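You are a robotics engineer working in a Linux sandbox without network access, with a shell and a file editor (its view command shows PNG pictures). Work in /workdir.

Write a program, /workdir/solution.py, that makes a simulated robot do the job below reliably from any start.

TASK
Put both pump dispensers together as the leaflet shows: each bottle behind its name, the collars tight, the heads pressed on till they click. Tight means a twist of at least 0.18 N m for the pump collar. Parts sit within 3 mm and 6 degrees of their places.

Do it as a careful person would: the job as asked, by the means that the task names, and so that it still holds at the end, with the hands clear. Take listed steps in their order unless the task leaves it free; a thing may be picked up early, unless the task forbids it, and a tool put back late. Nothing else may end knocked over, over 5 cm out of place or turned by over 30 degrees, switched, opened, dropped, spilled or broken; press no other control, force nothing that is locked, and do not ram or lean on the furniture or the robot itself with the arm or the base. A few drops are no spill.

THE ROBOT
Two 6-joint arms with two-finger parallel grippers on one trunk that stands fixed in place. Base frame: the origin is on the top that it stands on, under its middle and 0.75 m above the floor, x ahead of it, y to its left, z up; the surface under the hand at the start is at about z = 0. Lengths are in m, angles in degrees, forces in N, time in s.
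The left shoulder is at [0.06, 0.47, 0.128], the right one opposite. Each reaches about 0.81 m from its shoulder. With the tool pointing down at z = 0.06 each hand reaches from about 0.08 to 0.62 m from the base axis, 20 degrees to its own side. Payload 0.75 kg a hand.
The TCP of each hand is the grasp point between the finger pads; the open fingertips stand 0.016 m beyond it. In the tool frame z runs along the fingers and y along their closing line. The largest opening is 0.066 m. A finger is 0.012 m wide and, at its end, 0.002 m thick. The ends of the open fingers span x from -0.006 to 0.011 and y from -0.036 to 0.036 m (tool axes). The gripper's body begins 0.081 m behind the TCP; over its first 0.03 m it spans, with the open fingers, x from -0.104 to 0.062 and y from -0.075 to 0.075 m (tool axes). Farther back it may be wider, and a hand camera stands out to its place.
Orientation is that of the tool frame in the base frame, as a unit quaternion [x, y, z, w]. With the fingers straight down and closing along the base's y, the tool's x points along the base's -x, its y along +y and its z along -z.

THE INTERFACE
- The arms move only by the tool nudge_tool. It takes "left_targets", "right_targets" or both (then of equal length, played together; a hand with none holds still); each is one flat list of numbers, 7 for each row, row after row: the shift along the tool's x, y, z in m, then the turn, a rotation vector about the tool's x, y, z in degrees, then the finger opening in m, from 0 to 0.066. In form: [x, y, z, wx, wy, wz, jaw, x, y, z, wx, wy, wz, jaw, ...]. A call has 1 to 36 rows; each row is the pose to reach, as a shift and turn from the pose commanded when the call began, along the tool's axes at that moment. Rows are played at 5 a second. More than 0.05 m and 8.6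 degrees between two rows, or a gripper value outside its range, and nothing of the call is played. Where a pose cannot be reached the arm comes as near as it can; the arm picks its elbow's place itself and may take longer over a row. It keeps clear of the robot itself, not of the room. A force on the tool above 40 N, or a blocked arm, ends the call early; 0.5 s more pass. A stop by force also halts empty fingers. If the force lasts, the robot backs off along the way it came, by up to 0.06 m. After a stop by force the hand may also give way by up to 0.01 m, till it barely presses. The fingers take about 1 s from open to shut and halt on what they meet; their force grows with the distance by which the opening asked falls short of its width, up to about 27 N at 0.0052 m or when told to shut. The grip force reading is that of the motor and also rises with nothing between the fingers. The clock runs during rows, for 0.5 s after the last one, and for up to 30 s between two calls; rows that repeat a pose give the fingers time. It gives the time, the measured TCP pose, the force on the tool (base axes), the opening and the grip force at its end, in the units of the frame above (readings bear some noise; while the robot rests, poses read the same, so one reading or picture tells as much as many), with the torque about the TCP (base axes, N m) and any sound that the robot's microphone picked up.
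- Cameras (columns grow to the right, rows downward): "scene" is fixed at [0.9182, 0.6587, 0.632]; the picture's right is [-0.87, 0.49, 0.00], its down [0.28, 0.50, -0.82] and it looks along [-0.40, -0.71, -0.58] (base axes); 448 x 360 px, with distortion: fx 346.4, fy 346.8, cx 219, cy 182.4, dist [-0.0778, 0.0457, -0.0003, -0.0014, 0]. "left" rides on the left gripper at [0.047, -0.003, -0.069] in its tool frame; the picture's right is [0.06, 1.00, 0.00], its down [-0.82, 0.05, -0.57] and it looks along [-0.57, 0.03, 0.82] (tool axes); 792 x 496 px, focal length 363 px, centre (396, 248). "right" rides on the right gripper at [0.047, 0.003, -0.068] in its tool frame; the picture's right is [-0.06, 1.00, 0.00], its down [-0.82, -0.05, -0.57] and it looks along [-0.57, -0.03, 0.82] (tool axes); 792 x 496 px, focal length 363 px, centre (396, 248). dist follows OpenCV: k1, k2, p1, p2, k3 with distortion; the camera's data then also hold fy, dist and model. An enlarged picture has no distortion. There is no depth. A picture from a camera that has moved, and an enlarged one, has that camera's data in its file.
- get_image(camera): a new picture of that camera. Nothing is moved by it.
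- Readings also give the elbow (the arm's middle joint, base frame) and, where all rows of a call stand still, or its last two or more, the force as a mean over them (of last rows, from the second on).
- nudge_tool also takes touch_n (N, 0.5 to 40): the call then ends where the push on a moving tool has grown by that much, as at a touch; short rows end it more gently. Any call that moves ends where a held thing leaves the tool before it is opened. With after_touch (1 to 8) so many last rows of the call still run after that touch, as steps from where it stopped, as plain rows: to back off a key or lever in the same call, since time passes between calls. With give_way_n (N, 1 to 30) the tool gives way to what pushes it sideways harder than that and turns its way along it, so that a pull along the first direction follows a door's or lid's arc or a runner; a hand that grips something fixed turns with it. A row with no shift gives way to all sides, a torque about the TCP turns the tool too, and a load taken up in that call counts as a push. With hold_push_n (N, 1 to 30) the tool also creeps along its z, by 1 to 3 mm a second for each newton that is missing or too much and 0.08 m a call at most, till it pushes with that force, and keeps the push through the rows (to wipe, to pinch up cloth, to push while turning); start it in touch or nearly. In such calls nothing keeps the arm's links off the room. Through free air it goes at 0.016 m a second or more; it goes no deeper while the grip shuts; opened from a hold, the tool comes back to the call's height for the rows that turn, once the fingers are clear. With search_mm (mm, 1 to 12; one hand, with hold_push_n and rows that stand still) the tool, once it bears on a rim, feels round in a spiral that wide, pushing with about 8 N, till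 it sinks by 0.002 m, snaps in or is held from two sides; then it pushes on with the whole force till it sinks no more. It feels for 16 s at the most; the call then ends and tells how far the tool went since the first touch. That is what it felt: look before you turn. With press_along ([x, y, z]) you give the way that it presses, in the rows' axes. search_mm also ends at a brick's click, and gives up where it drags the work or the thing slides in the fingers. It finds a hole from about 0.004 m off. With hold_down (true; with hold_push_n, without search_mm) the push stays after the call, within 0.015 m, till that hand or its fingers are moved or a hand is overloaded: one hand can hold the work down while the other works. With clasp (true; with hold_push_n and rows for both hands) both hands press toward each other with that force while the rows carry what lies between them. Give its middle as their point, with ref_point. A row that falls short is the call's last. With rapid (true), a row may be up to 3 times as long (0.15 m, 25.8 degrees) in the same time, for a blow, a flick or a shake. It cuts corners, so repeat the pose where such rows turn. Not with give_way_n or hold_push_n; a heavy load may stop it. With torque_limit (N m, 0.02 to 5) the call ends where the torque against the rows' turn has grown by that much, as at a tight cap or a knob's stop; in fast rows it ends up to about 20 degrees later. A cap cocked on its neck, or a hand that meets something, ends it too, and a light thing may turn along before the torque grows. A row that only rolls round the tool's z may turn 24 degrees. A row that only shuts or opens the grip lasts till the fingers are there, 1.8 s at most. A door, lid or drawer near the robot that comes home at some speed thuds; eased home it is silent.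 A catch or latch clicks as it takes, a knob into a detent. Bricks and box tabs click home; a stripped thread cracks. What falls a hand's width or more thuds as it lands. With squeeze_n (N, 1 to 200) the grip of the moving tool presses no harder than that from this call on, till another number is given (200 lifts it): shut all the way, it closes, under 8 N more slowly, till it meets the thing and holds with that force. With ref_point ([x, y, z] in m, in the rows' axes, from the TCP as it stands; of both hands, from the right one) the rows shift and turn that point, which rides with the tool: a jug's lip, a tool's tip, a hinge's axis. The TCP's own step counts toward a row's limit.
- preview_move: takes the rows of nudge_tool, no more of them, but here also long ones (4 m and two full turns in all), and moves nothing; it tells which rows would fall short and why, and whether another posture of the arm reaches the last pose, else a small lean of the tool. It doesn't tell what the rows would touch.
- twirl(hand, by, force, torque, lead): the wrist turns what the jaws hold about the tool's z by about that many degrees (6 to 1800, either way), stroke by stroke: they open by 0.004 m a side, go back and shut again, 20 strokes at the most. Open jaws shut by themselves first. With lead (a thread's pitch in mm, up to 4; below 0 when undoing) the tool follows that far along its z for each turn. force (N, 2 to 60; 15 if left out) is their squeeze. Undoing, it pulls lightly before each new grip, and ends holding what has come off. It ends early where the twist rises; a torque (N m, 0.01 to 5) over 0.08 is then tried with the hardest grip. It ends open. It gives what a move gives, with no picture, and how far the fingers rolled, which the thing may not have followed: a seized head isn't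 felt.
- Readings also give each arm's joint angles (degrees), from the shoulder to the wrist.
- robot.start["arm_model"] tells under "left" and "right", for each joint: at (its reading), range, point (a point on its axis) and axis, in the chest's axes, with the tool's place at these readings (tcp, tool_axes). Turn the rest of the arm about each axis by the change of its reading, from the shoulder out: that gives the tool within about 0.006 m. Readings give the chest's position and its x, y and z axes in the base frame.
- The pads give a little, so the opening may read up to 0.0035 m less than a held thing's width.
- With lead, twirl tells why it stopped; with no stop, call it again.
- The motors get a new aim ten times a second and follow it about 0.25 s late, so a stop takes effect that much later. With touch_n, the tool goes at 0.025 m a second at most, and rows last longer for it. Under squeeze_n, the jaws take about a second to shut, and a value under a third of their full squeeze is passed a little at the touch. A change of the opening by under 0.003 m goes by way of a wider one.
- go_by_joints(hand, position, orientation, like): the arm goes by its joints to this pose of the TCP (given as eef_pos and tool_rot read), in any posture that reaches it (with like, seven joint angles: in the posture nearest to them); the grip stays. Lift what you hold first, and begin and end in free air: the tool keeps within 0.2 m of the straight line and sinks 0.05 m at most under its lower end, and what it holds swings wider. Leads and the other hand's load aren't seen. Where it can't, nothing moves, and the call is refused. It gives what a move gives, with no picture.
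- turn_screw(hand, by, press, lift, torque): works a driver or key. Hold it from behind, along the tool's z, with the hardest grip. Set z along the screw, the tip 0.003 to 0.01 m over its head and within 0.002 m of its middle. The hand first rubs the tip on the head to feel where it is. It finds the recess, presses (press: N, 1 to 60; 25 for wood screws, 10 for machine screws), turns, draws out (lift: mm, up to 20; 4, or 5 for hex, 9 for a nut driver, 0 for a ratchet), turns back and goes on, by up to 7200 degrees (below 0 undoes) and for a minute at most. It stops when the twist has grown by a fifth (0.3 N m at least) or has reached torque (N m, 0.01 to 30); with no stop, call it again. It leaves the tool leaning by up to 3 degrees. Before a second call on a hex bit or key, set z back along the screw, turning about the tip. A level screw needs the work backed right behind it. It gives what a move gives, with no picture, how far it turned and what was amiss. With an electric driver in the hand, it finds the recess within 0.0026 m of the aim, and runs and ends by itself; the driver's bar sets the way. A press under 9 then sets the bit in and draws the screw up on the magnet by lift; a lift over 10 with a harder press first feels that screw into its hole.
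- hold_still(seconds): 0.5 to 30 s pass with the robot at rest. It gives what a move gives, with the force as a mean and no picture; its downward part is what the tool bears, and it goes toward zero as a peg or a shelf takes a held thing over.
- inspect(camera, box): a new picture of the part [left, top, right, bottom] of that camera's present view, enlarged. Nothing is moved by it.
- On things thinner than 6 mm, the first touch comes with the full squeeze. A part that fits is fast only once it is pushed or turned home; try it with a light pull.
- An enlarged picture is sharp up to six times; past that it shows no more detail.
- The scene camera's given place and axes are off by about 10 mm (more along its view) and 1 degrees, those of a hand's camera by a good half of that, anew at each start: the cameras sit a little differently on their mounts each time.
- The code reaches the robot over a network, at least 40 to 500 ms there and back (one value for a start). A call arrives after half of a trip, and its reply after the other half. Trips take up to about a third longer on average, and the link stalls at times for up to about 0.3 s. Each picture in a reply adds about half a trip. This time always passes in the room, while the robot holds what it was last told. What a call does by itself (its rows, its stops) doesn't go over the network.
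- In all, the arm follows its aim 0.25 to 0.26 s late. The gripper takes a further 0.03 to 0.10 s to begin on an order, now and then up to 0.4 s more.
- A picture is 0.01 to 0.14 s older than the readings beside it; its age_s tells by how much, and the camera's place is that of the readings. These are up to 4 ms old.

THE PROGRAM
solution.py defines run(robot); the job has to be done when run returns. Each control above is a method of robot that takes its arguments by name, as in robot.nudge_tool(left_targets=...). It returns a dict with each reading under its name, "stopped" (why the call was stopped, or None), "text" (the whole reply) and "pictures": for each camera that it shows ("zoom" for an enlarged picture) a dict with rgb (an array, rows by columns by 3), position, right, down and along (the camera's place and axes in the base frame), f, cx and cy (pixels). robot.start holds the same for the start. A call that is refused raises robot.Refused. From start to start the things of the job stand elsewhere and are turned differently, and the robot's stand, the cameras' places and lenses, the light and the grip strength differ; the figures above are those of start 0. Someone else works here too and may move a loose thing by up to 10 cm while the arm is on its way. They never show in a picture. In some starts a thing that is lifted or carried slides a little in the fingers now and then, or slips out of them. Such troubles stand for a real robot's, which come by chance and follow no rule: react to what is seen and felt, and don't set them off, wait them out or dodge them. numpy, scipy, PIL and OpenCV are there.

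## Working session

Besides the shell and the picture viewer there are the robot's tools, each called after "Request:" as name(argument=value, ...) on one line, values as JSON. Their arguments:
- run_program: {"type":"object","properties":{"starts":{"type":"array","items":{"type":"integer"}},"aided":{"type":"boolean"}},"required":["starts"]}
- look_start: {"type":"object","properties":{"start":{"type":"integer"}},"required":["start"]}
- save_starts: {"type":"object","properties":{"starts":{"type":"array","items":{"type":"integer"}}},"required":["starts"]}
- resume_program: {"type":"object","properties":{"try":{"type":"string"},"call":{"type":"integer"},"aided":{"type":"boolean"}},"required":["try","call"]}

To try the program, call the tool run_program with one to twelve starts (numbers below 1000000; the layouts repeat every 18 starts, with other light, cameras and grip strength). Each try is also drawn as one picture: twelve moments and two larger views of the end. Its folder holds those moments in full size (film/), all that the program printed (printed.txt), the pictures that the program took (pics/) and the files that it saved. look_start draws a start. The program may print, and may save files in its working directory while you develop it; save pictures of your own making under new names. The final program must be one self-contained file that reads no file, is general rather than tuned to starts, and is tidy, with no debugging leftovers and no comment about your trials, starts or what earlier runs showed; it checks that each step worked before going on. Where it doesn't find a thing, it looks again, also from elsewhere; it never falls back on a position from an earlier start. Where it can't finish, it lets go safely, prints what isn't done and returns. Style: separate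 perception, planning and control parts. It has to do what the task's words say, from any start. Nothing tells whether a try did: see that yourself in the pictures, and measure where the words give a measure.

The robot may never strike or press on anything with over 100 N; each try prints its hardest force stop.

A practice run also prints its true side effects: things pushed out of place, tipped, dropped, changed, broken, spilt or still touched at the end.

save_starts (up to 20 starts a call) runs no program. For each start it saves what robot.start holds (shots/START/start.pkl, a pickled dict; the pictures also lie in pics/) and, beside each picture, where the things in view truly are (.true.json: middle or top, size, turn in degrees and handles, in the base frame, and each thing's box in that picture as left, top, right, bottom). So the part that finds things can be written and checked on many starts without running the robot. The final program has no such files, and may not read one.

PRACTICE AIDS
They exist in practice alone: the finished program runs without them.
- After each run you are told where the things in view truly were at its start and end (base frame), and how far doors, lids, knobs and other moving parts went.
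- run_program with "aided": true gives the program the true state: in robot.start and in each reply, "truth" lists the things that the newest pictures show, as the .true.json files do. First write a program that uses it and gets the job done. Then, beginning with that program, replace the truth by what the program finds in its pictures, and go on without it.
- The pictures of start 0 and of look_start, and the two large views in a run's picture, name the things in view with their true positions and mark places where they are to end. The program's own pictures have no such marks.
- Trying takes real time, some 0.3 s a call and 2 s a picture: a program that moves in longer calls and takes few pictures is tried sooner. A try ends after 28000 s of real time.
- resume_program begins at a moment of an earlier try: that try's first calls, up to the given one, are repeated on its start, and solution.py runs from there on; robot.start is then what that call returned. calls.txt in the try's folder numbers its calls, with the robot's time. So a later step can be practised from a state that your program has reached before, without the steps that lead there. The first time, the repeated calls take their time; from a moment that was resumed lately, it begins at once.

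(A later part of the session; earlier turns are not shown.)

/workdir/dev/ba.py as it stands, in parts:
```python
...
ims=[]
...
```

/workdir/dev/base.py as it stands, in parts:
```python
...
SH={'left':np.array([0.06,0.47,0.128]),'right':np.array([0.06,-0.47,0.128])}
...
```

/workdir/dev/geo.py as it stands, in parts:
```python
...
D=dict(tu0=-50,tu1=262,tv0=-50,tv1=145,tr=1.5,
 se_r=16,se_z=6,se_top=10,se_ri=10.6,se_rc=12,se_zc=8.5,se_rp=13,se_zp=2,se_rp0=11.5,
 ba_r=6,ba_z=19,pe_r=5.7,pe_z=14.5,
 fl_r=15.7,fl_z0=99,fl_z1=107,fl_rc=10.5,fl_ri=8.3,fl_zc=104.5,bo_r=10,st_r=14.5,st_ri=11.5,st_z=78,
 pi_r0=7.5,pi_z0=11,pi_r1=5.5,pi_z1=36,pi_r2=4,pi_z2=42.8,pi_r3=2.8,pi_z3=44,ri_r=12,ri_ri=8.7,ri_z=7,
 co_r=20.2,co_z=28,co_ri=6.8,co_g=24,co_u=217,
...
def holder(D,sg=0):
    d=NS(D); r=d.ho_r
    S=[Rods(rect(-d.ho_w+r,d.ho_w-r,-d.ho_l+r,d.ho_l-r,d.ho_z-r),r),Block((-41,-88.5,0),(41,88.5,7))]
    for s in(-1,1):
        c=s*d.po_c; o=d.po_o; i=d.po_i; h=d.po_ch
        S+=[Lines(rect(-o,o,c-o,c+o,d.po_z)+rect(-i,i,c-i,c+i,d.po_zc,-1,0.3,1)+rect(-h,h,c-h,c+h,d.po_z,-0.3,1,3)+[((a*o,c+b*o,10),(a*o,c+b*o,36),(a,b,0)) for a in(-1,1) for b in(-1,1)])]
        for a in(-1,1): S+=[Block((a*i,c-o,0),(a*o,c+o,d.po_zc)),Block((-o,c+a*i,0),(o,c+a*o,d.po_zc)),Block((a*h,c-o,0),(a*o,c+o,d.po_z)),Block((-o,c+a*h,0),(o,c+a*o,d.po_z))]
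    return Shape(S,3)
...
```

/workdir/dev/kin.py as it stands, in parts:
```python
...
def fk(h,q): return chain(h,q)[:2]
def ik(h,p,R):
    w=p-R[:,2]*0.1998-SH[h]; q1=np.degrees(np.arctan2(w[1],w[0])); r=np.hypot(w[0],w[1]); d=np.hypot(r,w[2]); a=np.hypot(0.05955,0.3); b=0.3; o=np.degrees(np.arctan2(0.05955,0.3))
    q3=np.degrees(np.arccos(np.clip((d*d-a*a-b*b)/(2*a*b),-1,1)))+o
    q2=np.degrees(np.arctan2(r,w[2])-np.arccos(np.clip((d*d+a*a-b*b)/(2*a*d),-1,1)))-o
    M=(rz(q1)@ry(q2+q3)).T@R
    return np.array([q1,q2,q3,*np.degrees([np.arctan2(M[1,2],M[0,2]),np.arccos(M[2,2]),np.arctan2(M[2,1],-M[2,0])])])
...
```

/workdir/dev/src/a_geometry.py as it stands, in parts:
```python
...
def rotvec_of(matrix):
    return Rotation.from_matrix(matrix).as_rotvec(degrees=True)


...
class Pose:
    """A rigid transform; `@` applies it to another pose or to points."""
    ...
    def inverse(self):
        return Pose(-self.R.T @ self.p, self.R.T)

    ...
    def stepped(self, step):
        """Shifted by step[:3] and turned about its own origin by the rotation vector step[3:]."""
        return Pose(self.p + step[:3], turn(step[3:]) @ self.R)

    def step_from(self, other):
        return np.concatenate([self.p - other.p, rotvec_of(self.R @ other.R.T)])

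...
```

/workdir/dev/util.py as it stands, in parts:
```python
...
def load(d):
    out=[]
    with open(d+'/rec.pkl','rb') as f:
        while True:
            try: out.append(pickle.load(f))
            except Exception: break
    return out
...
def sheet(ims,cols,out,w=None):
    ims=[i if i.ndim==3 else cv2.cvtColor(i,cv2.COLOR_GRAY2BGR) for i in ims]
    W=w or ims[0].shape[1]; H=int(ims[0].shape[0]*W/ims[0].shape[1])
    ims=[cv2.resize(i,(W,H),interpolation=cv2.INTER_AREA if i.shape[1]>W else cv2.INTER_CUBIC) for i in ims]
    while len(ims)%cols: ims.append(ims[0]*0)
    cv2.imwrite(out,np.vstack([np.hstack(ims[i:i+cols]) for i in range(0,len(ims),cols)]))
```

```bash
cd /workdir/dev; export OMP_NUM_THREADS=1 OPENBLAS_NUM_THREADS=1; cp /tmp/a.png /tmp/b.png; time python3 ba.py holder 8,6,5,4,3,2; python3 ba.py holder 4,3,2,1.5 reinit;  python3 -c "
from util import *
I=pickle.load(open('/tmp/ims.pkl','rb')); sheet([I[i] for i in (1,3,5,7)],2,'/tmp/a.png'); a=cv2.imread('/tmp/a.png'); b=cv2.imread('/tmp/b.png'); cv2.imwrite('/tmp/a.png',np.vstack([a,cv2.resize(b,(a.shape[1],365))]))"
```

```text
{'ho_l': 90.02, 'ho_w': 42.46, 'ho_z': 4.89, 'ho_r': -7.52, 'po_c': 43.24, 'po_o': 33.16, 'po_i': 26.0, 'po_ch': 28.0, 'po_z': 38.0, 'po_zc': 35.83}
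[0.72, 0.62, 0.67, 0.62, 0.73, 0.64, 0.58, 0.57, 0.72, 0.48, 0.62, 0.71, 0.72, 0.91, 0.82, 0.64, 0.53, 0.51]
{'ho_l': 90.02, 'ho_w': 42.47, 'ho_z': 6.89, 'ho_r': -5.27, 'po_c': 43.68, 'po_o': 33.26, 'po_i': 26.0, 'po_ch': 28.0, 'po_z': 38.0, 'po_zc': 35.91}
[0.76, 0.77, 0.65, 0.58, 0.79, 0.76, 0.72, 0.73, 0.69, 0.63, 0.74, 0.83, 0.74, 0.89, 0.83, 0.69, 0.64, 0.65]
real	0m18.085s
user	0m17.703s
sys	0m0.215s
```

View /tmp/a.png

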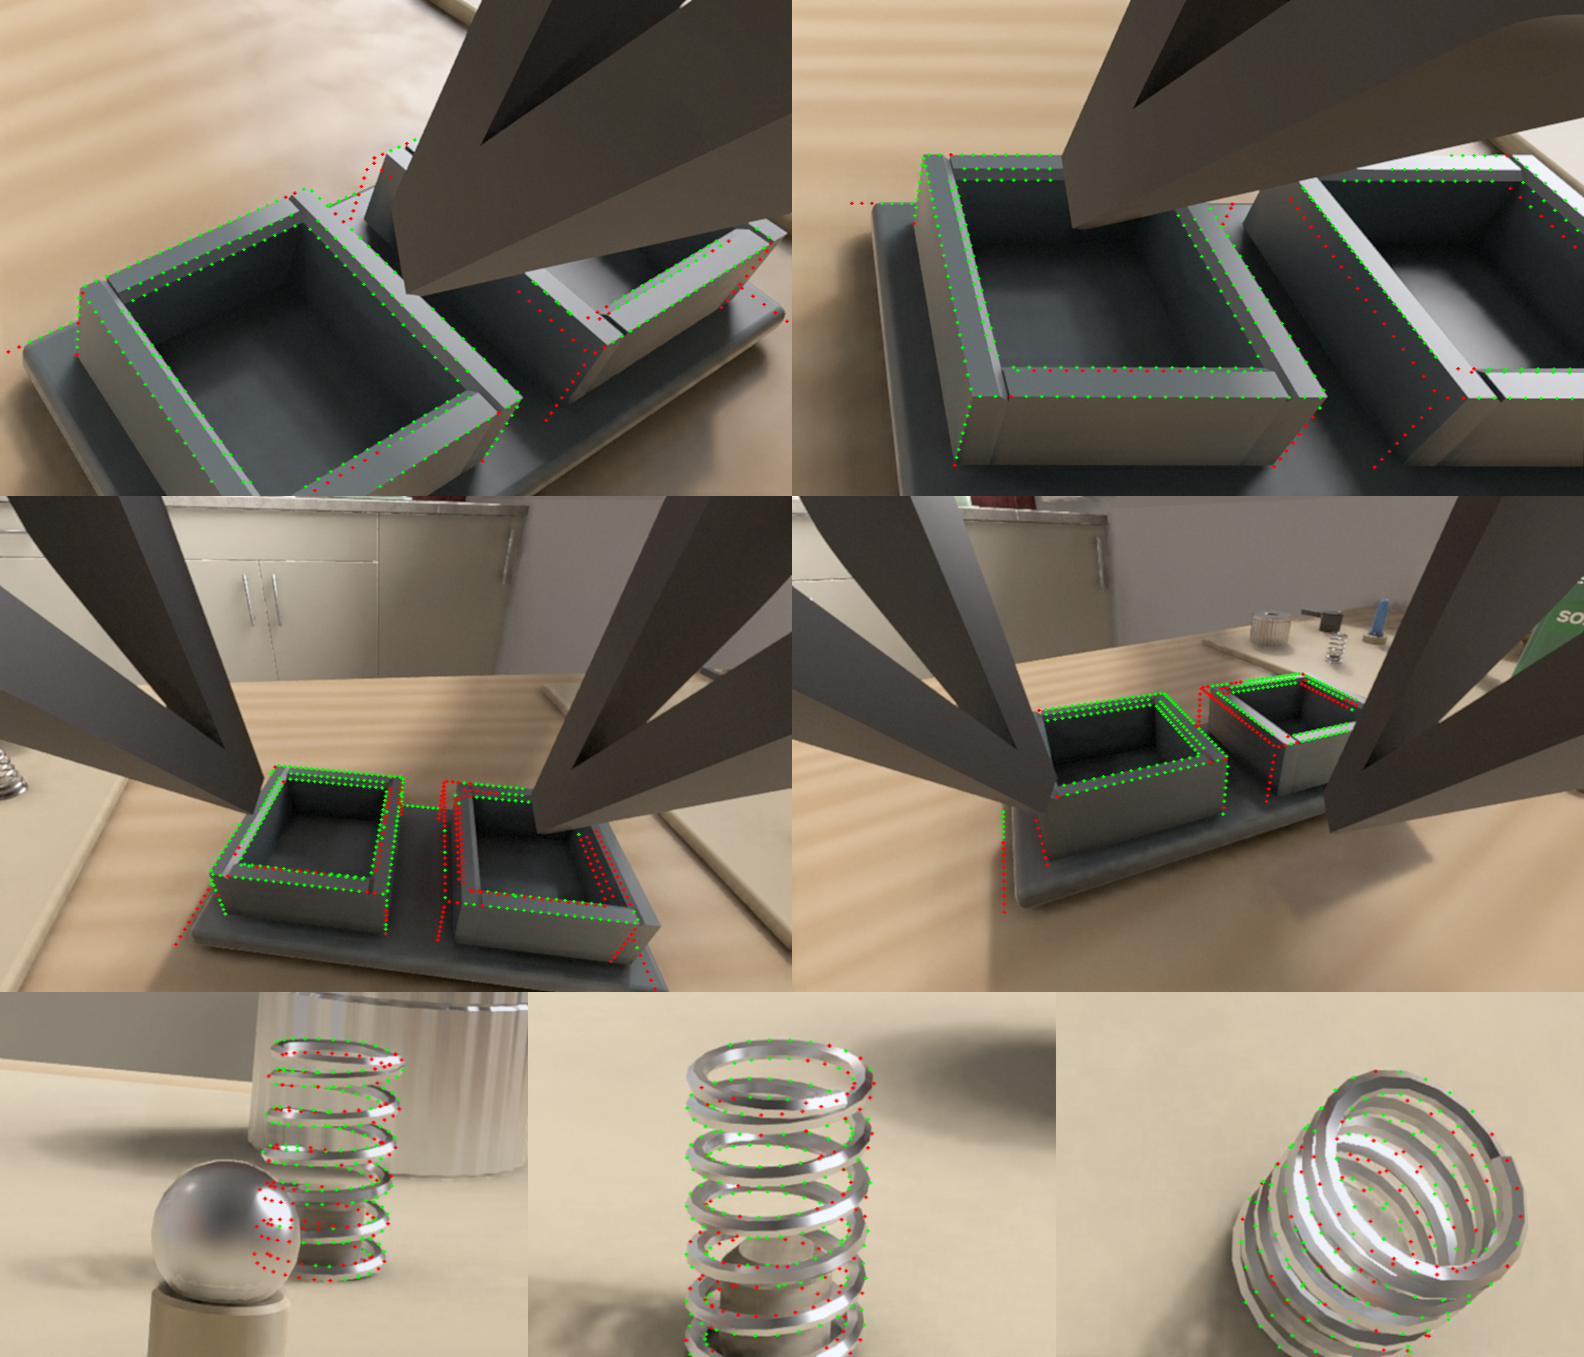

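```bash
cd /workdir/dev; export OMP_NUM_THREADS=1 OPENBLAS_NUM_THREADS=1; python3 -c "
import json; D=json.load(open('dims.json')); D.update(ho_z=12,ho_r=2.8,po_c=45,po_o=32.1,po_i=25.8,po_ch=27.6); json.dump(D,open('dims.json','w'))"; sed -i 's/c+b\*o,10)/c+b*o,13)/' geo.py; python3 ba.py holder 6,5,4,3,2,1.5 reinit >/dev/null;  python3 ba.py holder 4,3,2,1.5,1.2 reinit
cat > armerr.py <<'E'
from geo import *
np.set_printoptions(precision=2)
B={**pickle.load(open('ba_tray.pkl','rb')),**pickle.load(open('ba_holder.pkl','rb'))}
for s,h in((10,'left'),(1,'right'),(14,'left')):
    print(s,h)
    for k,(p,R,m) in B.items():
        if (m['s'],m['h'])!=(s,h) or m['score']<0.65: continue
        sd=np.sqrt(np.diag(np.linalg.inv(m['info']+1e-6*np.eye(6))))
        if sd[3:].max()>0.3: continue
        tool=Pose(*m['tool']); true=Pose(*m['true'])@Pose(p,R).inverse()@tool
        print(k[0][:3],k[1],'q',m['q'].round(),'dp',(true.p-tool.p).round(1),'rot(tool)',rotvec_of(tool.R.T@true.R),'dq',kin.ik(h,true.p/1000,true.R)-kin.ik(h,tool.p/1000,tool.R))
E
python3 armerr.py
```

```text
{'ho_l': 90.0, 'ho_w': 42.49, 'ho_z': 12.97, 'ho_r': 5.11, 'po_c': 45.77, 'po_o': 32.71, 'po_i': 25.51, 'po_ch': 27.62, 'po_z': 38.0, 'po_zc': 36.03}
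[0.86, 0.9, 0.87, 0.84, 0.94, 0.96, 0.83, 0.91, 0.85, 0.88, 0.89, 0.98, 0.86, 0.94, 0.94, 0.95, 0.81, 0.75]
10 left
005 0 q [-35.  15.  78.   2.  86. -43.] dp [-0.6 -1.  -0.6] rot(tool) [ 0.17 -0.69 -2.3 ] dq [-0.32 -0.41  0.73  0.37 -0.92 -2.67]
005 1 q [-51.  18. 109.  46.  43. -92.] dp [-1.9 -2.6 -0.3] rot(tool) [ 0.47 -0.34 -1.93] dq [-0.47 -0.04  0.31  0.75 -0.36 -3.  ]
005 2 q [-43.  55.  42.  34.  85. -94.] dp [-0.8 -1.1  0.2] rot(tool) [ 0.64 -0.41 -2.12] dq [-0.26 -0.72  1.54  0.51 -1.12 -2.84]
005 3 q [ -47.   24.   83.   28.   85. -115.] dp [-0.5 -1.9 -0. ] rot(tool) [ 0.74 -0.19 -2.25] dq [-0.38 -0.2   0.41  0.42 -0.59 -2.72]
005 4 q [-20.  42.  51.   2.  80. -16.] dp [-0.9 -0.2  0. ] rot(tool) [-0.15 -0.61 -2.21] dq [-0.17 -0.76  1.44  0.36 -1.21 -2.47]
004 1 q [-28.  28.  50.   2.  99. -28.] dp [-1.  -0.9 -0.2] rot(tool) [-0.   -0.65 -2.3 ] dq [-0.28 -0.71  1.25  0.33 -1.1  -2.55]
004 16 q [-39.  22.  82.   8.  73. -59.] dp [-1.  -1.2  0. ] rot(tool) [ 0.31 -0.59 -2.1 ] dq [-0.34 -0.36  0.62  0.42 -0.77 -2.61]
004 17 q [-47.  20. 100.  34.  53. -84.] dp [-1.4 -1.9  0.2] rot(tool) [ 0.46 -0.42 -1.98] dq [-0.39 -0.2   0.44  0.61 -0.51 -2.8 ]
004 18 q [-40.  27.  89.  32.  53. -75.] dp [-1.2 -1.9  0.4] rot(tool) [ 0.33 -0.39 -1.88] dq [-0.32 -0.21  0.39  0.49 -0.42 -2.55]
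004 20 q [-22.  45.  53.   0.  53.  -0.] dp [-0.7 -0.6  0.5] rot(tool) [-0.56 -0.43 -2.01] dq [-0.29 -0.46  0.89  0.9  -0.84 -2.81]
004 21 q [-16.  40.  53.  -0.  59.  -0.] dp [-0.9  0.2  0.9] rot(tool) [-0.29 -0.4  -2.06] dq [-0.12 -0.6   1.04  0.42 -0.83 -2.39]
004 22 q [-19.   8.  96.   0.  48.  -0.] dp [-1.  -0.5  0.3] rot(tool) [-0.42 -0.4  -2.1 ] dq [-0.34 -0.34  0.53  0.81 -0.58 -2.95]
004 23 q [-24.   0. 104.  -0.  57.   0.] dp [-1.  -0.7  0.3] rot(tool) [-0.33 -0.33 -2.11] dq [-0.37 -0.3   0.37  0.54 -0.4  -2.75]
005 5 q [-48.  45.  36.   2.  91.  -6.] dp [-0.3 -1.  -1.3] rot(tool) [-0.27 -0.66 -1.76] dq [-0.21 -0.76  1.73  0.37 -1.58 -2.  ]
005 6 q [-53.  45.  45.  14.  74. -42.] dp [-0.6 -1.4 -0.5] rot(tool) [ 0.21 -0.72 -1.57] dq [-0.24 -0.5   1.18  0.47 -1.27 -2.08]
005 7 q [-42.  45.  45. -11.  74.  38.] dp [-0.1 -0.8 -0.8] rot(tool) [-0.41 -0.06 -1.63] dq [-0.18 -0.18  0.51  0.34 -0.66 -1.83]
005 8 q [-48.  31.  78.   4.  46.  -7.] dp [-0.3 -1.  -0.2] rot(tool) [-0.05 -0.64 -1.48] dq [-0.15 -0.2   0.59  0.31 -1.   -1.85]
004 27 q [-45.  26.  63.   0.  72.  -0.] dp [ 0.6 -1.6 -0.7] rot(tool) [-0.34 -0.37 -1.67] dq [-0.23  0.06  0.1   0.45 -0.54 -2.03]
004 28 q [-46.  28.  78.  -0.  41.   0.] dp [-0.8 -1.2 -0.4] rot(tool) [-0.01 -0.32 -1.51] dq [-0.18 -0.07  0.32  0.18 -0.57 -1.79]
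1 right
004 2 q [38. 17. 89. -8. 70. 54.] dp [-2.4  1.7  0.8] rot(tool) [-1.93  0.65 -2.04] dq [-0.43 -0.91  1.12  1.83 -1.4  -3.09]
004 6 q [22. 43. 57.  0. 51. -0.] dp [-1.  -1.1  2.7] rot(tool) [-1.36 -1.26 -1.58] dq [-0.58 -1.31  2.3   2.19 -2.2  -3.5 ]
004 7 q [16. 39. 56. -0. 58. -0.] dp [-0.7 -1.2  2. ] rot(tool) [-1.57 -1.15 -1.79] dq [-0.71 -1.16  2.03  2.3  -1.96 -3.68]
004 8 q [18.  8. 96.  0. 48.  0.] dp [-1.  -0.6  1.6] rot(tool) [-1.21 -1.07 -1.45] dq [-0.67 -0.78  1.07  2.14 -1.31 -3.5 ]
004 9 q [ 22.  -1. 106.   0.  56.   0.] dp [-1.3  0.9  1.3] rot(tool) [-1.4  -1.19 -1.64] dq [-0.6  -0.85  1.03  1.98 -1.32 -3.33]
004 13 q [45. 26. 62.  0. 73.  0.] dp [-2.   0.8  1.4] rot(tool) [-1.5  -1.19 -1.9 ] dq [-0.4  -1.12  1.79  1.74 -1.83 -2.81]
004 14 q [46. 28. 77.  0. 41. -0.] dp [-0.7 -0.6  1.9] rot(tool) [-0.88 -1.14 -1.25] dq [-0.37 -0.79  1.37  1.74 -1.69 -2.89]
14 left
004 1 q [-21.  22.  61.   2.  95. -21.] dp [-0.7 -0.3 -0.3] rot(tool) [-0.11  0.61  1.26] dq [-0.02  0.39 -0.57 -0.11  0.8   1.23]
004 16 q [-33.   9. 100.   6.  64. -35.] dp [-0.4  0.8 -0.6] rot(tool) [-0.12  0.51  1.18] dq [ 0.16  0.19 -0.18 -0.23  0.46  1.43]
004 17 q [-39.   7. 120.  34.  35. -64.] dp [ 0.6  2.  -0.9] rot(tool) [-0.37  0.26  1.17] dq [ 0.24  0.17 -0.12 -0.15  0.3   1.49]
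004 18 q [-34.  16. 107.  28.  36. -54.] dp [ 0.6  1.4 -1. ] rot(tool) [-0.31  0.45  1.18] dq [ 0.2   0.26 -0.35 -0.45  0.51  1.74]
004 19 q [-26.  25.  91.   0.  36.  -0.] dp [ 0.1  0.2 -1.6] rot(tool) [0.14 0.78 1.04] dq [ 0.08  0.43 -0.66 -0.28  1.    1.34]
004 20 q [-23.  40.  62.  -0.  49.   0.] dp [-0.1 -0.6 -1.5] rot(tool) [0.14 0.74 1.23] dq [-0.02  0.6  -1.03 -0.16  1.18  1.32]
004 22 q [-16.   8.  96.  -0.  48.  -0.] dp [-0.3 -0.2 -1.1] rot(tool) [0.27 0.7  1.29] dq [ 0.1   0.35 -0.49 -0.42  0.84  1.66]
004 23 q [-16.  -2. 108.  -0.  56.   0.] dp [-0.3  0.2 -0.7] rot(tool) [0.29 0.72 1.15] dq [ 0.2   0.37 -0.45 -0.41  0.81  1.56]
004 27 q [-45.  26.  62.   0.  73.  -0.] dp [-1.  -0.7 -1.9] rot(tool) [-0.21  0.79  0.85] dq [-0.22  0.58 -0.74  0.28  0.96  0.56]
004 28 q [-46.  28.  78.   0.  41.  -0.] dp [ 0.4  0.3 -2.8] rot(tool) [-0.09  0.64  0.77] dq [ 0.02  0.46 -0.45  0.13  0.63  0.69]
```

```bash
cd /workdir/dev; export OMP_NUM_THREADS=1 OPENBLAS_NUM_THREADS=1; cat > armerr.py <<'E'
from geo import *
np.set_printoptions(precision=2)
B={**pickle.load(open('ba_tray.pkl','rb')),**pickle.load(open('ba_holder.pkl','rb'))}
for s,h in((10,'left'),(10,'right'),(11,'left'),(1,'right'),(1,'left'),(14,'left'),(14,'right')):
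    O=[(Pose(p,R),m) for p,R,m in B.values() if (m['s'],m['h'])==(s,h) and m['score']>0.65]
    for name,sq,sb,se in(('q+E',2,1e-3,[1,1,1,.3,.3,.3]),('E',1e-3,1e-3,[3]*6),('E+B',1e-3,[3,3,3,1,1,1],[3]*6),('all',2,[3,3,3,1,1,1],[3]*6)):
        def errs(x):
            out=[]
            for pose,m in O:
                tool=Pose(*m['tool']); q=kin.ik(h,tool.p/1000,tool.R); p,R=kin.fk(h,q+x[:6]); S=Pose(kin.SH[h]*1000)
                true=S.stepped(x[6:12])@S.inverse()@Pose(p*1000,R)@Pose().stepped(x[12:18]); k=18 if m['true'][0][2]>1 else 21
                out.append((true@tool.inverse()@pose).step_from(Pose(*m['true']).stepped(np.array([x[k],x[k+1],0,0,0,x[k+2]]))))
            return out
        W=[np.linalg.cholesky(np.linalg.inv(np.linalg.inv(m['info']/4+1e-4*np.eye(6))+np.diag([.3,.3,.3,.07,.07,.07])**2)).T for _,m in O]
        r=least_squares(lambda x:np.concatenate([w@e for w,e in zip(W,errs(x))]+[x[:6]/sq,x[6:12]/sb,x[12:18]/se,x[18:]/.3]),np.zeros(24),loss='soft_l1',f_scale=2)
        E=np.array(errs(r.x)); print(s,h,len(O),name,'cost %.1f'%r.cost,np.median(np.abs(E),0),*(('q',r.x[:6],'B',r.x[6:12],'E',r.x[12:18]) if name=='all' else ()))
    print('   holder z',E[[m['true'][0][2]<1 for _,m in O],2])
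E
python3 armerr.py
```

```text
10 left 19 q+E cost 33.6 [0.17 0.12 0.34 0.07 0.08 0.05]
10 left 19 E cost 154.8 [0.29 0.35 0.52 0.31 0.18 0.19]
10 left 19 E+B cost 97.9 [0.35 0.25 0.41 0.14 0.12 0.15]
10 left 19 all cost 16.6 [0.14 0.09 0.2  0.06 0.04 0.04] q [ 0.02  0.16  0.09  0.37 -0.58 -0.66] B [-2.74 -1.4  -0.09  0.06 -0.22  0.  ] E [ 0.1   0.11 -0.15  0.15  0.07 -1.51]
   holder z [ 0.31  0.06  0.04 -0.31  0.38  0.4 ]
10 right 10 q+E cost 23.3 [0.3  0.15 0.3  0.05 0.08 0.06]
10 right 10 E cost 253.4 [0.35 0.53 0.93 0.46 0.35 0.3 ]
10 right 10 E+B cost 231.6 [0.49 0.93 0.45 0.37 0.2  0.3 ]
10 right 10 all cost 15.4 [0.22 0.11 0.27 0.04 0.06 0.07] q [ 0.33 -0.09  0.09 -1.58 -0.9  -0.21] B [-3.58  2.13 -0.07 -0.11  0.01  0.08] E [ 0.18 -0.32 -0.2  -0.31 -0.04 -0.48]
   holder z [0.71 0.62]
11 left 7 q+E cost 12.9 [0.22 0.21 0.19 0.03 0.05 0.08]
11 left 7 E cost 252.8 [0.83 2.32 0.1  0.36 0.25 0.32]
11 left 7 E+B cost 160.4 [0.38 0.44 0.73 0.14 0.1  0.21]
11 left 7 all cost 9.4 [0.14 0.19 0.09 0.02 0.03 0.08] q [-0.31 -0.38  0.13  1.3  -0.4  -0.31] B [-0.79 -1.09  0.15  0.33  0.18 -0.08] E [ 0.12 -0.36  0.06  0.22  0.05 -0.7 ]
   holder z [-0.   -0.08]
1 right 7 q+E cost 12.5 [0.16 0.2  0.24 0.04 0.09 0.05]
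1 right 7 E cost 126.0 [0.59 0.39 0.5  0.12 0.32 0.3 ]
1 right 7 E+B cost 91.6 [0.62 0.47 0.66 0.16 0.2  0.29]
1 right 7 all cost 5.1 [0.12 0.13 0.24 0.1  0.05 0.03] q [-0.39  0.17  0.1   1.64 -0.97 -0.91] B [-2.7  -0.72 -0.97  0.2  -0.26 -0.1 ] E [ 0.47 -0.2  -1.04 -0.15 -0.05 -2.12]
   holder z [0.24 0.42]
1 left 10 q+E cost 18.4 [0.26 0.17 0.38 0.02 0.06 0.06]
1 left 10 E cost 172.6 [1.3  0.37 0.83 0.12 0.54 0.24]
1 left 10 E+B cost 130.9 [0.64 0.58 0.58 0.12 0.39 0.23]
1 left 10 all cost 7.7 [0.16 0.13 0.14 0.05 0.05 0.03] q [-0.15 -0.49  0.33  1.14  0.51 -0.83] B [ 2.59 -1.47  2.06  0.21  0.36 -0.04] E [ 0.67 -1.09  1.27  0.15  0.02 -1.92]
   holder z [-0.4   0.07]
14 left 11 q+E cost 17.3 [0.19 0.21 0.22 0.05 0.06 0.04]
14 left 11 E cost 85.3 [0.59 0.48 0.57 0.09 0.13 0.06]
14 left 11 E+B cost 52.7 [0.46 0.33 0.42 0.08 0.11 0.13]
14 left 11 all cost 7.4 [0.14 0.17 0.07 0.07 0.06 0.04] q [ 0.03  0.21 -0.07 -0.1   0.65  0.32] B [ 1.62 -0.39 -0.63  0.07 -0.25  0.01] E [ 0.04 -0.02 -0.04  0.23  0.11  0.71]
   holder z [0.26 0.03]
14 right 11 q+E cost 61.0 [0.48 0.31 0.58 0.09 0.13 0.09]
14 right 11 E cost 463.2 [0.79 1.15 2.05 0.28 0.15 0.21]
14 right 11 E+B cost 342.1 [0.7  1.1  1.1  0.26 0.09 0.33]
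14 right 11 all cost 18.1 [0.38 0.13 0.31 0.04 0.1  0.08] q [ 0.27  0.18 -0.41 -1.39 -1.99 -0.17] B [-9.23  1.83 -1.26 -0.19 -0.12  0.07] E [ 0.33  0.19 -0.37 -0.3   0.13 -0.38]
   holder z [0.59 0.51]
```

```bash
cd /workdir && ls -la . dev dev/src runs
```

```text
.:
total 40
drwxr-xr-x  7 agent agent 4096 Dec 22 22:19 .
drwxr-xr-x 22 root  root  4096 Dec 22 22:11 ..
drwxr-xr-x  3 agent agent 4096 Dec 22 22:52 dev
drwxr-xr-x  2 agent agent 4096 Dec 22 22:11 pics
drwxr-xr-x 10 agent agent 4096 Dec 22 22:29 runs
drwxr-xr-x 20 agent agent 4096 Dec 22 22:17 shots
-rw-r--r--  1 agent agent 5122 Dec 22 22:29 solution.py
drwxr-xr-x  3 agent agent 4096 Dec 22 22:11 start0

dev:
total 156
drwxr-xr-x 3 agent agent  4096 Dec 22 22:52 .
drwxr-xr-x 7 agent agent  4096 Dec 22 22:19 ..
-rw-r--r-- 1 agent agent  1467 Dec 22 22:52 armerr.py
-rw-r--r-- 1 agent agent  4579 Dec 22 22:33 ba.py
-rw-r--r-- 1 agent agent 17046 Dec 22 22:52 ba_holder.pkl
-rw-r--r-- 1 agent agent 61090 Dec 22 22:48 ba_tray.pkl
-rw-r--r-- 1 agent agent  3010 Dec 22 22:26 base.py
-rw-r--r-- 1 agent agent  1539 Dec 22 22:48 coil.py
-rw-r--r-- 1 agent agent  2134 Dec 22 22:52 dims.json
-rw-r--r-- 1 agent agent   696 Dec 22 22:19 e1.py
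-rw-r--r-- 1 agent agent  2062 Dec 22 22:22 e2.py
-rw-r--r-- 1 agent agent  2112 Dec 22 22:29 e3.py
-rw-r--r-- 1 agent agent  3619 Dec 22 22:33 fingers.py
-rw-r--r-- 1 agent agent  4772 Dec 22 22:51 geo.py
-rw-r--r-- 1 agent agent  1461 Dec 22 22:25 kin.py
-rw-r--r-- 1 agent agent  6109 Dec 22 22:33 mounts.pkl
drwxr-xr-x 2 agent agent  4096 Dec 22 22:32 src
-rw-r--r-- 1 agent agent  1336 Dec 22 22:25 util.py

dev/src:
total 36
drwxr-xr-x 2 agent agent 4096 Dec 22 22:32 .
drwxr-xr-x 3 agent agent 4096 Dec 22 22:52 ..
-rw-r--r-- 1 agent agent 2692 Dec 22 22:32 a_geometry.py
-rw-r--r-- 1 agent agent 8310 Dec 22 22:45 b_solids.py
-rw-r--r-- 1 agent agent 8968 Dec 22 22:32 d_vision.py

runs:
total 40
drwxr-xr-x 10 agent agent 4096 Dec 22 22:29 .
drwxr-xr-x  7 agent agent 4096 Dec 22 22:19 ..
drwxr-xr-x  4 agent agent 4096 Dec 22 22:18 002_start10
drwxr-xr-x  4 agent agent 4096 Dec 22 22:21 003_start10
drwxr-xr-x  4 agent agent 4096 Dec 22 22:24 004_start1
drwxr-xr-x  4 agent agent 4096 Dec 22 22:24 004_start10
drwxr-xr-x  4 agent agent 4096 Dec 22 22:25 004_start14
drwxr-xr-x  4 agent agent 4096 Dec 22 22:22 004_start5
drwxr-xr-x  4 agent agent 4096 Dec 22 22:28 005_start10
drwxr-xr-x  4 agent agent 4096 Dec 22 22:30 006_start11
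```

```bash
cd /workdir && cat dev/src/a_geometry.py dev/src/b_solids.py
```

```text
import itertools
from dataclasses import dataclass, field

import cv2
import numpy as np
from scipy.optimize import least_squares
from scipy.spatial.transform import Rotation

# --------------------------------------------------------------------------
# Geometry
# --------------------------------------------------------------------------

UP = np.array([0.0, 0.0, 1.0])


def unit(v):
    v = np.asarray(v, float)
    return v / np.maximum(np.linalg.norm(v, axis=-1, keepdims=True), 1e-12)


def wrap(angle, period=360.0):
    return (angle + period / 2) % period - period / 2


def turn(rotvec):
    return cv2.Rodrigues(np.radians(np.asarray(rotvec, float)))[0]


def rotvec_of(matrix):
    return Rotation.from_matrix(matrix).as_rotvec(degrees=True)


def about_y(angle):
    return turn([0, angle, 0])


def about_z(angle):
    return turn([0, 0, angle])


def bearing(v):
    return float(np.degrees(np.arctan2(v[1], v[0])))


def swing(a, b):
    """The shortest rotation that takes direction a to direction b."""
    axis = np.cross(unit(a), unit(b))
    return turn(unit(axis) * np.degrees(np.arctan2(np.linalg.norm(axis), unit(a) @ unit(b))))


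def grid(*spans):
    """All combinations of symmetric ranges, each given as (half width, step)."""
    axes = [np.arange(-round(half / step), round(half / step) + 1) * step for half, step in spans]
    return np.stack(np.meshgrid(*axes, indexing="ij"), -1).reshape(-1, len(spans)).astype(float)


class Pose:
    """A rigid transform; `@` applies it to another pose or to points."""

    def __init__(self, p=(0, 0, 0), R=None):
        self.p = np.array(p, float)
        self.R = np.eye(3) if R is None else np.array(R, float)

    def __matmul__(self, other):
        if isinstance(other, Pose):
            return Pose(self.R @ other.p + self.p, self.R @ other.R)
        return np.asarray(other, float) @ self.R.T + self.p

    def inverse(self):
        return Pose(-self.R.T @ self.p, self.R.T)

    def shifted(self, shift):
        return Pose(self.p + shift, self.R)

    def raised(self, height):
        return self.shifted(UP * height)

    def stepped(self, step):
        """Shifted by step[:3] and turned about its own origin by the rotation vector step[3:]."""
        return Pose(self.p + step[:3], turn(step[3:]) @ self.R)

    def step_from(self, other):
        return np.concatenate([self.p - other.p, rotvec_of(self.R @ other.R.T)])

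    def upright(self):
        return Pose(self.p, swing(self.R[:, 2], UP) @ self.R)

    @property
    def yaw(self):
        return bearing(self.upright().R[:, 0])

    @property
    def lean(self):
        return float(np.degrees(np.arccos(np.clip(self.R[2, 2], -1, 1))))


# --------------------------------------------------------------------------
# Solids: each tells its outline as seen from an eye, and what it hides
# --------------------------------------------------------------------------

SKIN = 0.12


def along(a, b, count):
    share = (np.arange(count)[:, None] + 0.5) / count
    return a + share * (b - a)


def samples_for(length, spacing):
    return int(round(round(length / 4) * 4 / spacing))


def outline_rows(points, tangents, normals):
    rows = np.empty((len(points), 9))
    rows[:, :3], rows[:, 3:6], rows[:, 6:] = points, tangents, normals
    return rows


class Lathe:
    """A body turned about z. The profile runs counter-clockwise through (radius, height) corners;
    those that show as an edge have their rounding as a third entry."""

    def __init__(self, profile, at=(0, 0, 0)):
        self.profile, self.at = profile, np.array(at, float)
        self.corners = np.array([c[:2] for c in profile], float)
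        self.following = np.roll(self.corners, -1, 0)
        self.faces = unit((self.following - self.corners)[:, ::-1] * [1, -1])

    def ring(self, i, eye, spacing):
        r, z, rounding = self.profile[i]
        before, after = self.faces[i - 1], self.faces[i]
        angle = np.arctan2(eye[1], eye[0]) + along(0, 2 * np.pi, max(12, samples_for(2 * np.pi * r, spacing)))
        out = np.hstack([np.cos(angle), np.sin(angle), 0 * angle])
        sight = np.stack([out @ eye - r, np.full(len(out), eye[2] - z)], 1)
        middle, grazing = unit(before + after), unit(sight[:, ::-1] * [1, -1])
        against_background = (sight @ before) * (sight @ after) < 0
        normal = np.where(against_background[:, None], grazing * np.sign(grazing @ middle)[:, None], middle)
        place = np.array([r, z]) + rounding * (normal - (before + after) / (1 + before @ after))
        return outline_rows(self.at + place[:, :1] * out + place[:, 1:] * UP, out[:, [1, 0, 2]] * [-1, 1, 0],
                            normal[:, :1] * out + normal[:, 1:] * UP)

    def flanks(self, i, eye, spacing):
        (r, z), (r2, z2), (nr, nz) = self.corners[i], self.following[i], self.faces[i]
        cosine = (r - nz / nr * (eye[2] - z)) / max(np.hypot(eye[0], eye[1]), 1e-6)
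        for side in (-1, 1) if abs(cosine) < 0.95 else ():
            angle = np.arctan2(eye[1], eye[0]) + side * np.arccos(cosine)
            out = np.array([np.cos(angle), np.sin(angle), 0])
            a, b = self.at + r * out + z * UP, self.at + r2 * out + z2 * UP
            yield outline_rows(along(a, b, max(2, samples_for(z2 - z, spacing))), unit(b - a), nr * out + nz * UP)

    def outline(self, eye, spacing):
        rows = []
        for i, corner in enumerate(self.profile):
            if len(corner) == 3:
                rows.append(self.ring(i, eye - self.at, spacing))
            if self.faces[i, 0] > 0.3 and self.following[i, 1] - corner[1] > 2.5:
                rows.extend(self.flanks(i, eye - self.at, spacing))
        return np.vstack(rows)

    def hides(self, points, eye):
        p, d = points - self.at, eye - points + 1e-9
        (r, z), (r2, z2) = self.corners.T, self.following.T
        pp, pd, dd = ((a[:, :2] * b[:, :2]).sum(1, keepdims=True) for a, b in ((p, p), (p, d), (d, d)))
        flat = np.abs(z2 - z) < 1e-6
        t = (z - p[:, 2:]) / d[:, 2:]
        square = pp + 2 * t * pd + t * t * dd
        hit = flat & (t > 0) & (t < 1) & ((square - r * r) * (square - r2 * r2) < 0)
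        slope = (r2 - r) / np.where(flat, 1, z2 - z)
        r0, dr = r + slope * (p[:, 2:] - z), slope * d[:, 2:]
        a, b = dd - dr ** 2 + 1e-12, pd - r0 * dr
        root = b * b - a * (pp - r0 ** 2)
        for sign in (-1, 1):
            t = (-b + sign * np.sqrt(np.abs(root))) / a
            height = p[:, 2:] + t * d[:, 2:]
            hit |= (root > 0) & (t > 0) & (t < 1) & ((height - z) * (height - z2) < 0)
        return hit.any(1)


class Block:
    """A box that only hides things; its edges, where they count, are given as Lines."""

    def __init__(self, low, high):
        self.low, self.high = np.minimum(low, high), np.maximum(low, high)

    def outline(self, eye, spacing):
        return np.zeros((0, 9))

    def hides(self, points, eye):
        d = eye - points + 1e-9
        a, b = (self.low - points) / d, (self.high - points) / d
        return np.maximum(np.minimum(a, b).max(1), 0) < np.minimum(np.maximum(a, b).min(1), 1)


class Lines:
    """Straight edges, each as (one end, other end, outward direction)."""

    def __init__(self, lines):
        self.lines = np.array(lines, float)

    def outline(self, eye, spacing):
        return np.vstack([
            outline_rows(along(a, b, max(2, samples_for(np.linalg.norm(b - a), spacing))), unit(b - a), unit(out))
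            for a, b, out in self.lines])

    def hides(self, points, eye):
        return np.zeros(len(points), bool)


class Rods(Lines):
    """Rounded edges of a given radius, each as (one end of its axis, other end, outward direction)."""

    def __init__(self, lines, radius):
        super().__init__(lines)
        self.radius = radius

    def outline(self, eye, spacing):
        rows = super().outline(eye, spacing)
        rims = tube_outline(rows[:, :3], rows[:, 3:6], self.radius, eye)
        return rims[(rims[:, 6:] * np.tile(rows[:, 6:], (2, 1))).sum(1) > 0.7]


def tube_outline(axis, tangents, radius, eye):
    sight = eye - axis
    sight -= tangents * (sight * tangents).sum(1, keepdims=True)
    sine = np.minimum(radius / np.linalg.norm(sight, axis=1, keepdims=True), 1)
    across = np.cross(tangents, unit(sight)) * np.sqrt(1 - sine ** 2)
    normals = [unit(sight) * sine + side * across for side in (-1, 1)]
    return np.vstack([outline_rows(axis + radius * n, tangents, n) for n in normals])


class Sphere:
    def __init__(self, radius, at):
        self.radius, self.at = radius, np.array(at, float)

    def outline(self, eye, spacing):
        sight = eye - self.at
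        sine = self.radius / np.linalg.norm(sight)
        angle = along(0, 2 * np.pi, max(12, samples_for(2 * np.pi * self.radius, spacing)))
        first = unit(np.cross(sight, [1e-3, 0, 1]))
        out = np.cos(angle) * first + np.sin(angle) * np.cross(unit(sight), first)
        normals = out * np.sqrt(1 - sine ** 2) + unit(sight) * sine
        return outline_rows(self.at + self.radius * normals, np.cross(unit(sight), out), normals)

    def hides(self, points, eye):
        d, to = unit(eye - points), self.at - points
        ahead = (d * to).sum(1)
        return (ahead > 0) & ((to * to).sum(1) - ahead ** 2 < self.radius ** 2)


class Coil:
    """A wire wound about z; `rise` lists (turns, height) along it."""

    def __init__(self, radius, wire, rise):
        self.radius, self.wire, self.rise = radius, wire, np.array(rise, float)

    def centre_line(self, turns):
        angle = 2 * np.pi * turns
        return np.stack([self.radius * np.cos(angle), self.radius * np.sin(angle), np.interp(turns, *self.rise.T)], 1)

    def outline(self, eye, spacing):
        turns = along(self.rise[0, 0], self.rise[-1, 0], int(150 / spacing))[:, 0]
        axis = self.centre_line(turns)
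        return tube_outline(axis, unit(self.centre_line(turns + 1e-4) - axis), self.wire, eye)

    def hides(self, points, eye):
        axis = self.centre_line(np.linspace(self.rise[0, 0], self.rise[-1, 0], 360))
        d = unit(eye - points)
        ahead = d @ axis.T - (d * points).sum(1)[:, None]
        square = (points ** 2).sum(1)[:, None] - 2 * points @ axis.T + (axis ** 2).sum(1)
        return ((ahead > 2) & (square - ahead ** 2 < self.wire ** 2)).any(1)


class Shape:
    """Solids in one frame. `covers` hide edges but add none."""

    def __init__(self, solids, spacing, covers=()):
        self.solids, self.spacing, self.covers = list(solids), spacing, list(covers)

    def hides(self, points, eye):
        return np.any([solid.hides(points, eye) for solid in self.solids + self.covers], axis=0)

    def edges(self, eye):
        """Points and tangents of the edges that can be seen from the eye."""
        rows = np.vstack([solid.outline(eye, self.spacing) for solid in self.solids])
        rows = rows[~self.hides(rows[:, :3] + SKIN * rows[:, 6:], eye)]
        return rows[:, :3], rows[:, 3:6]
```

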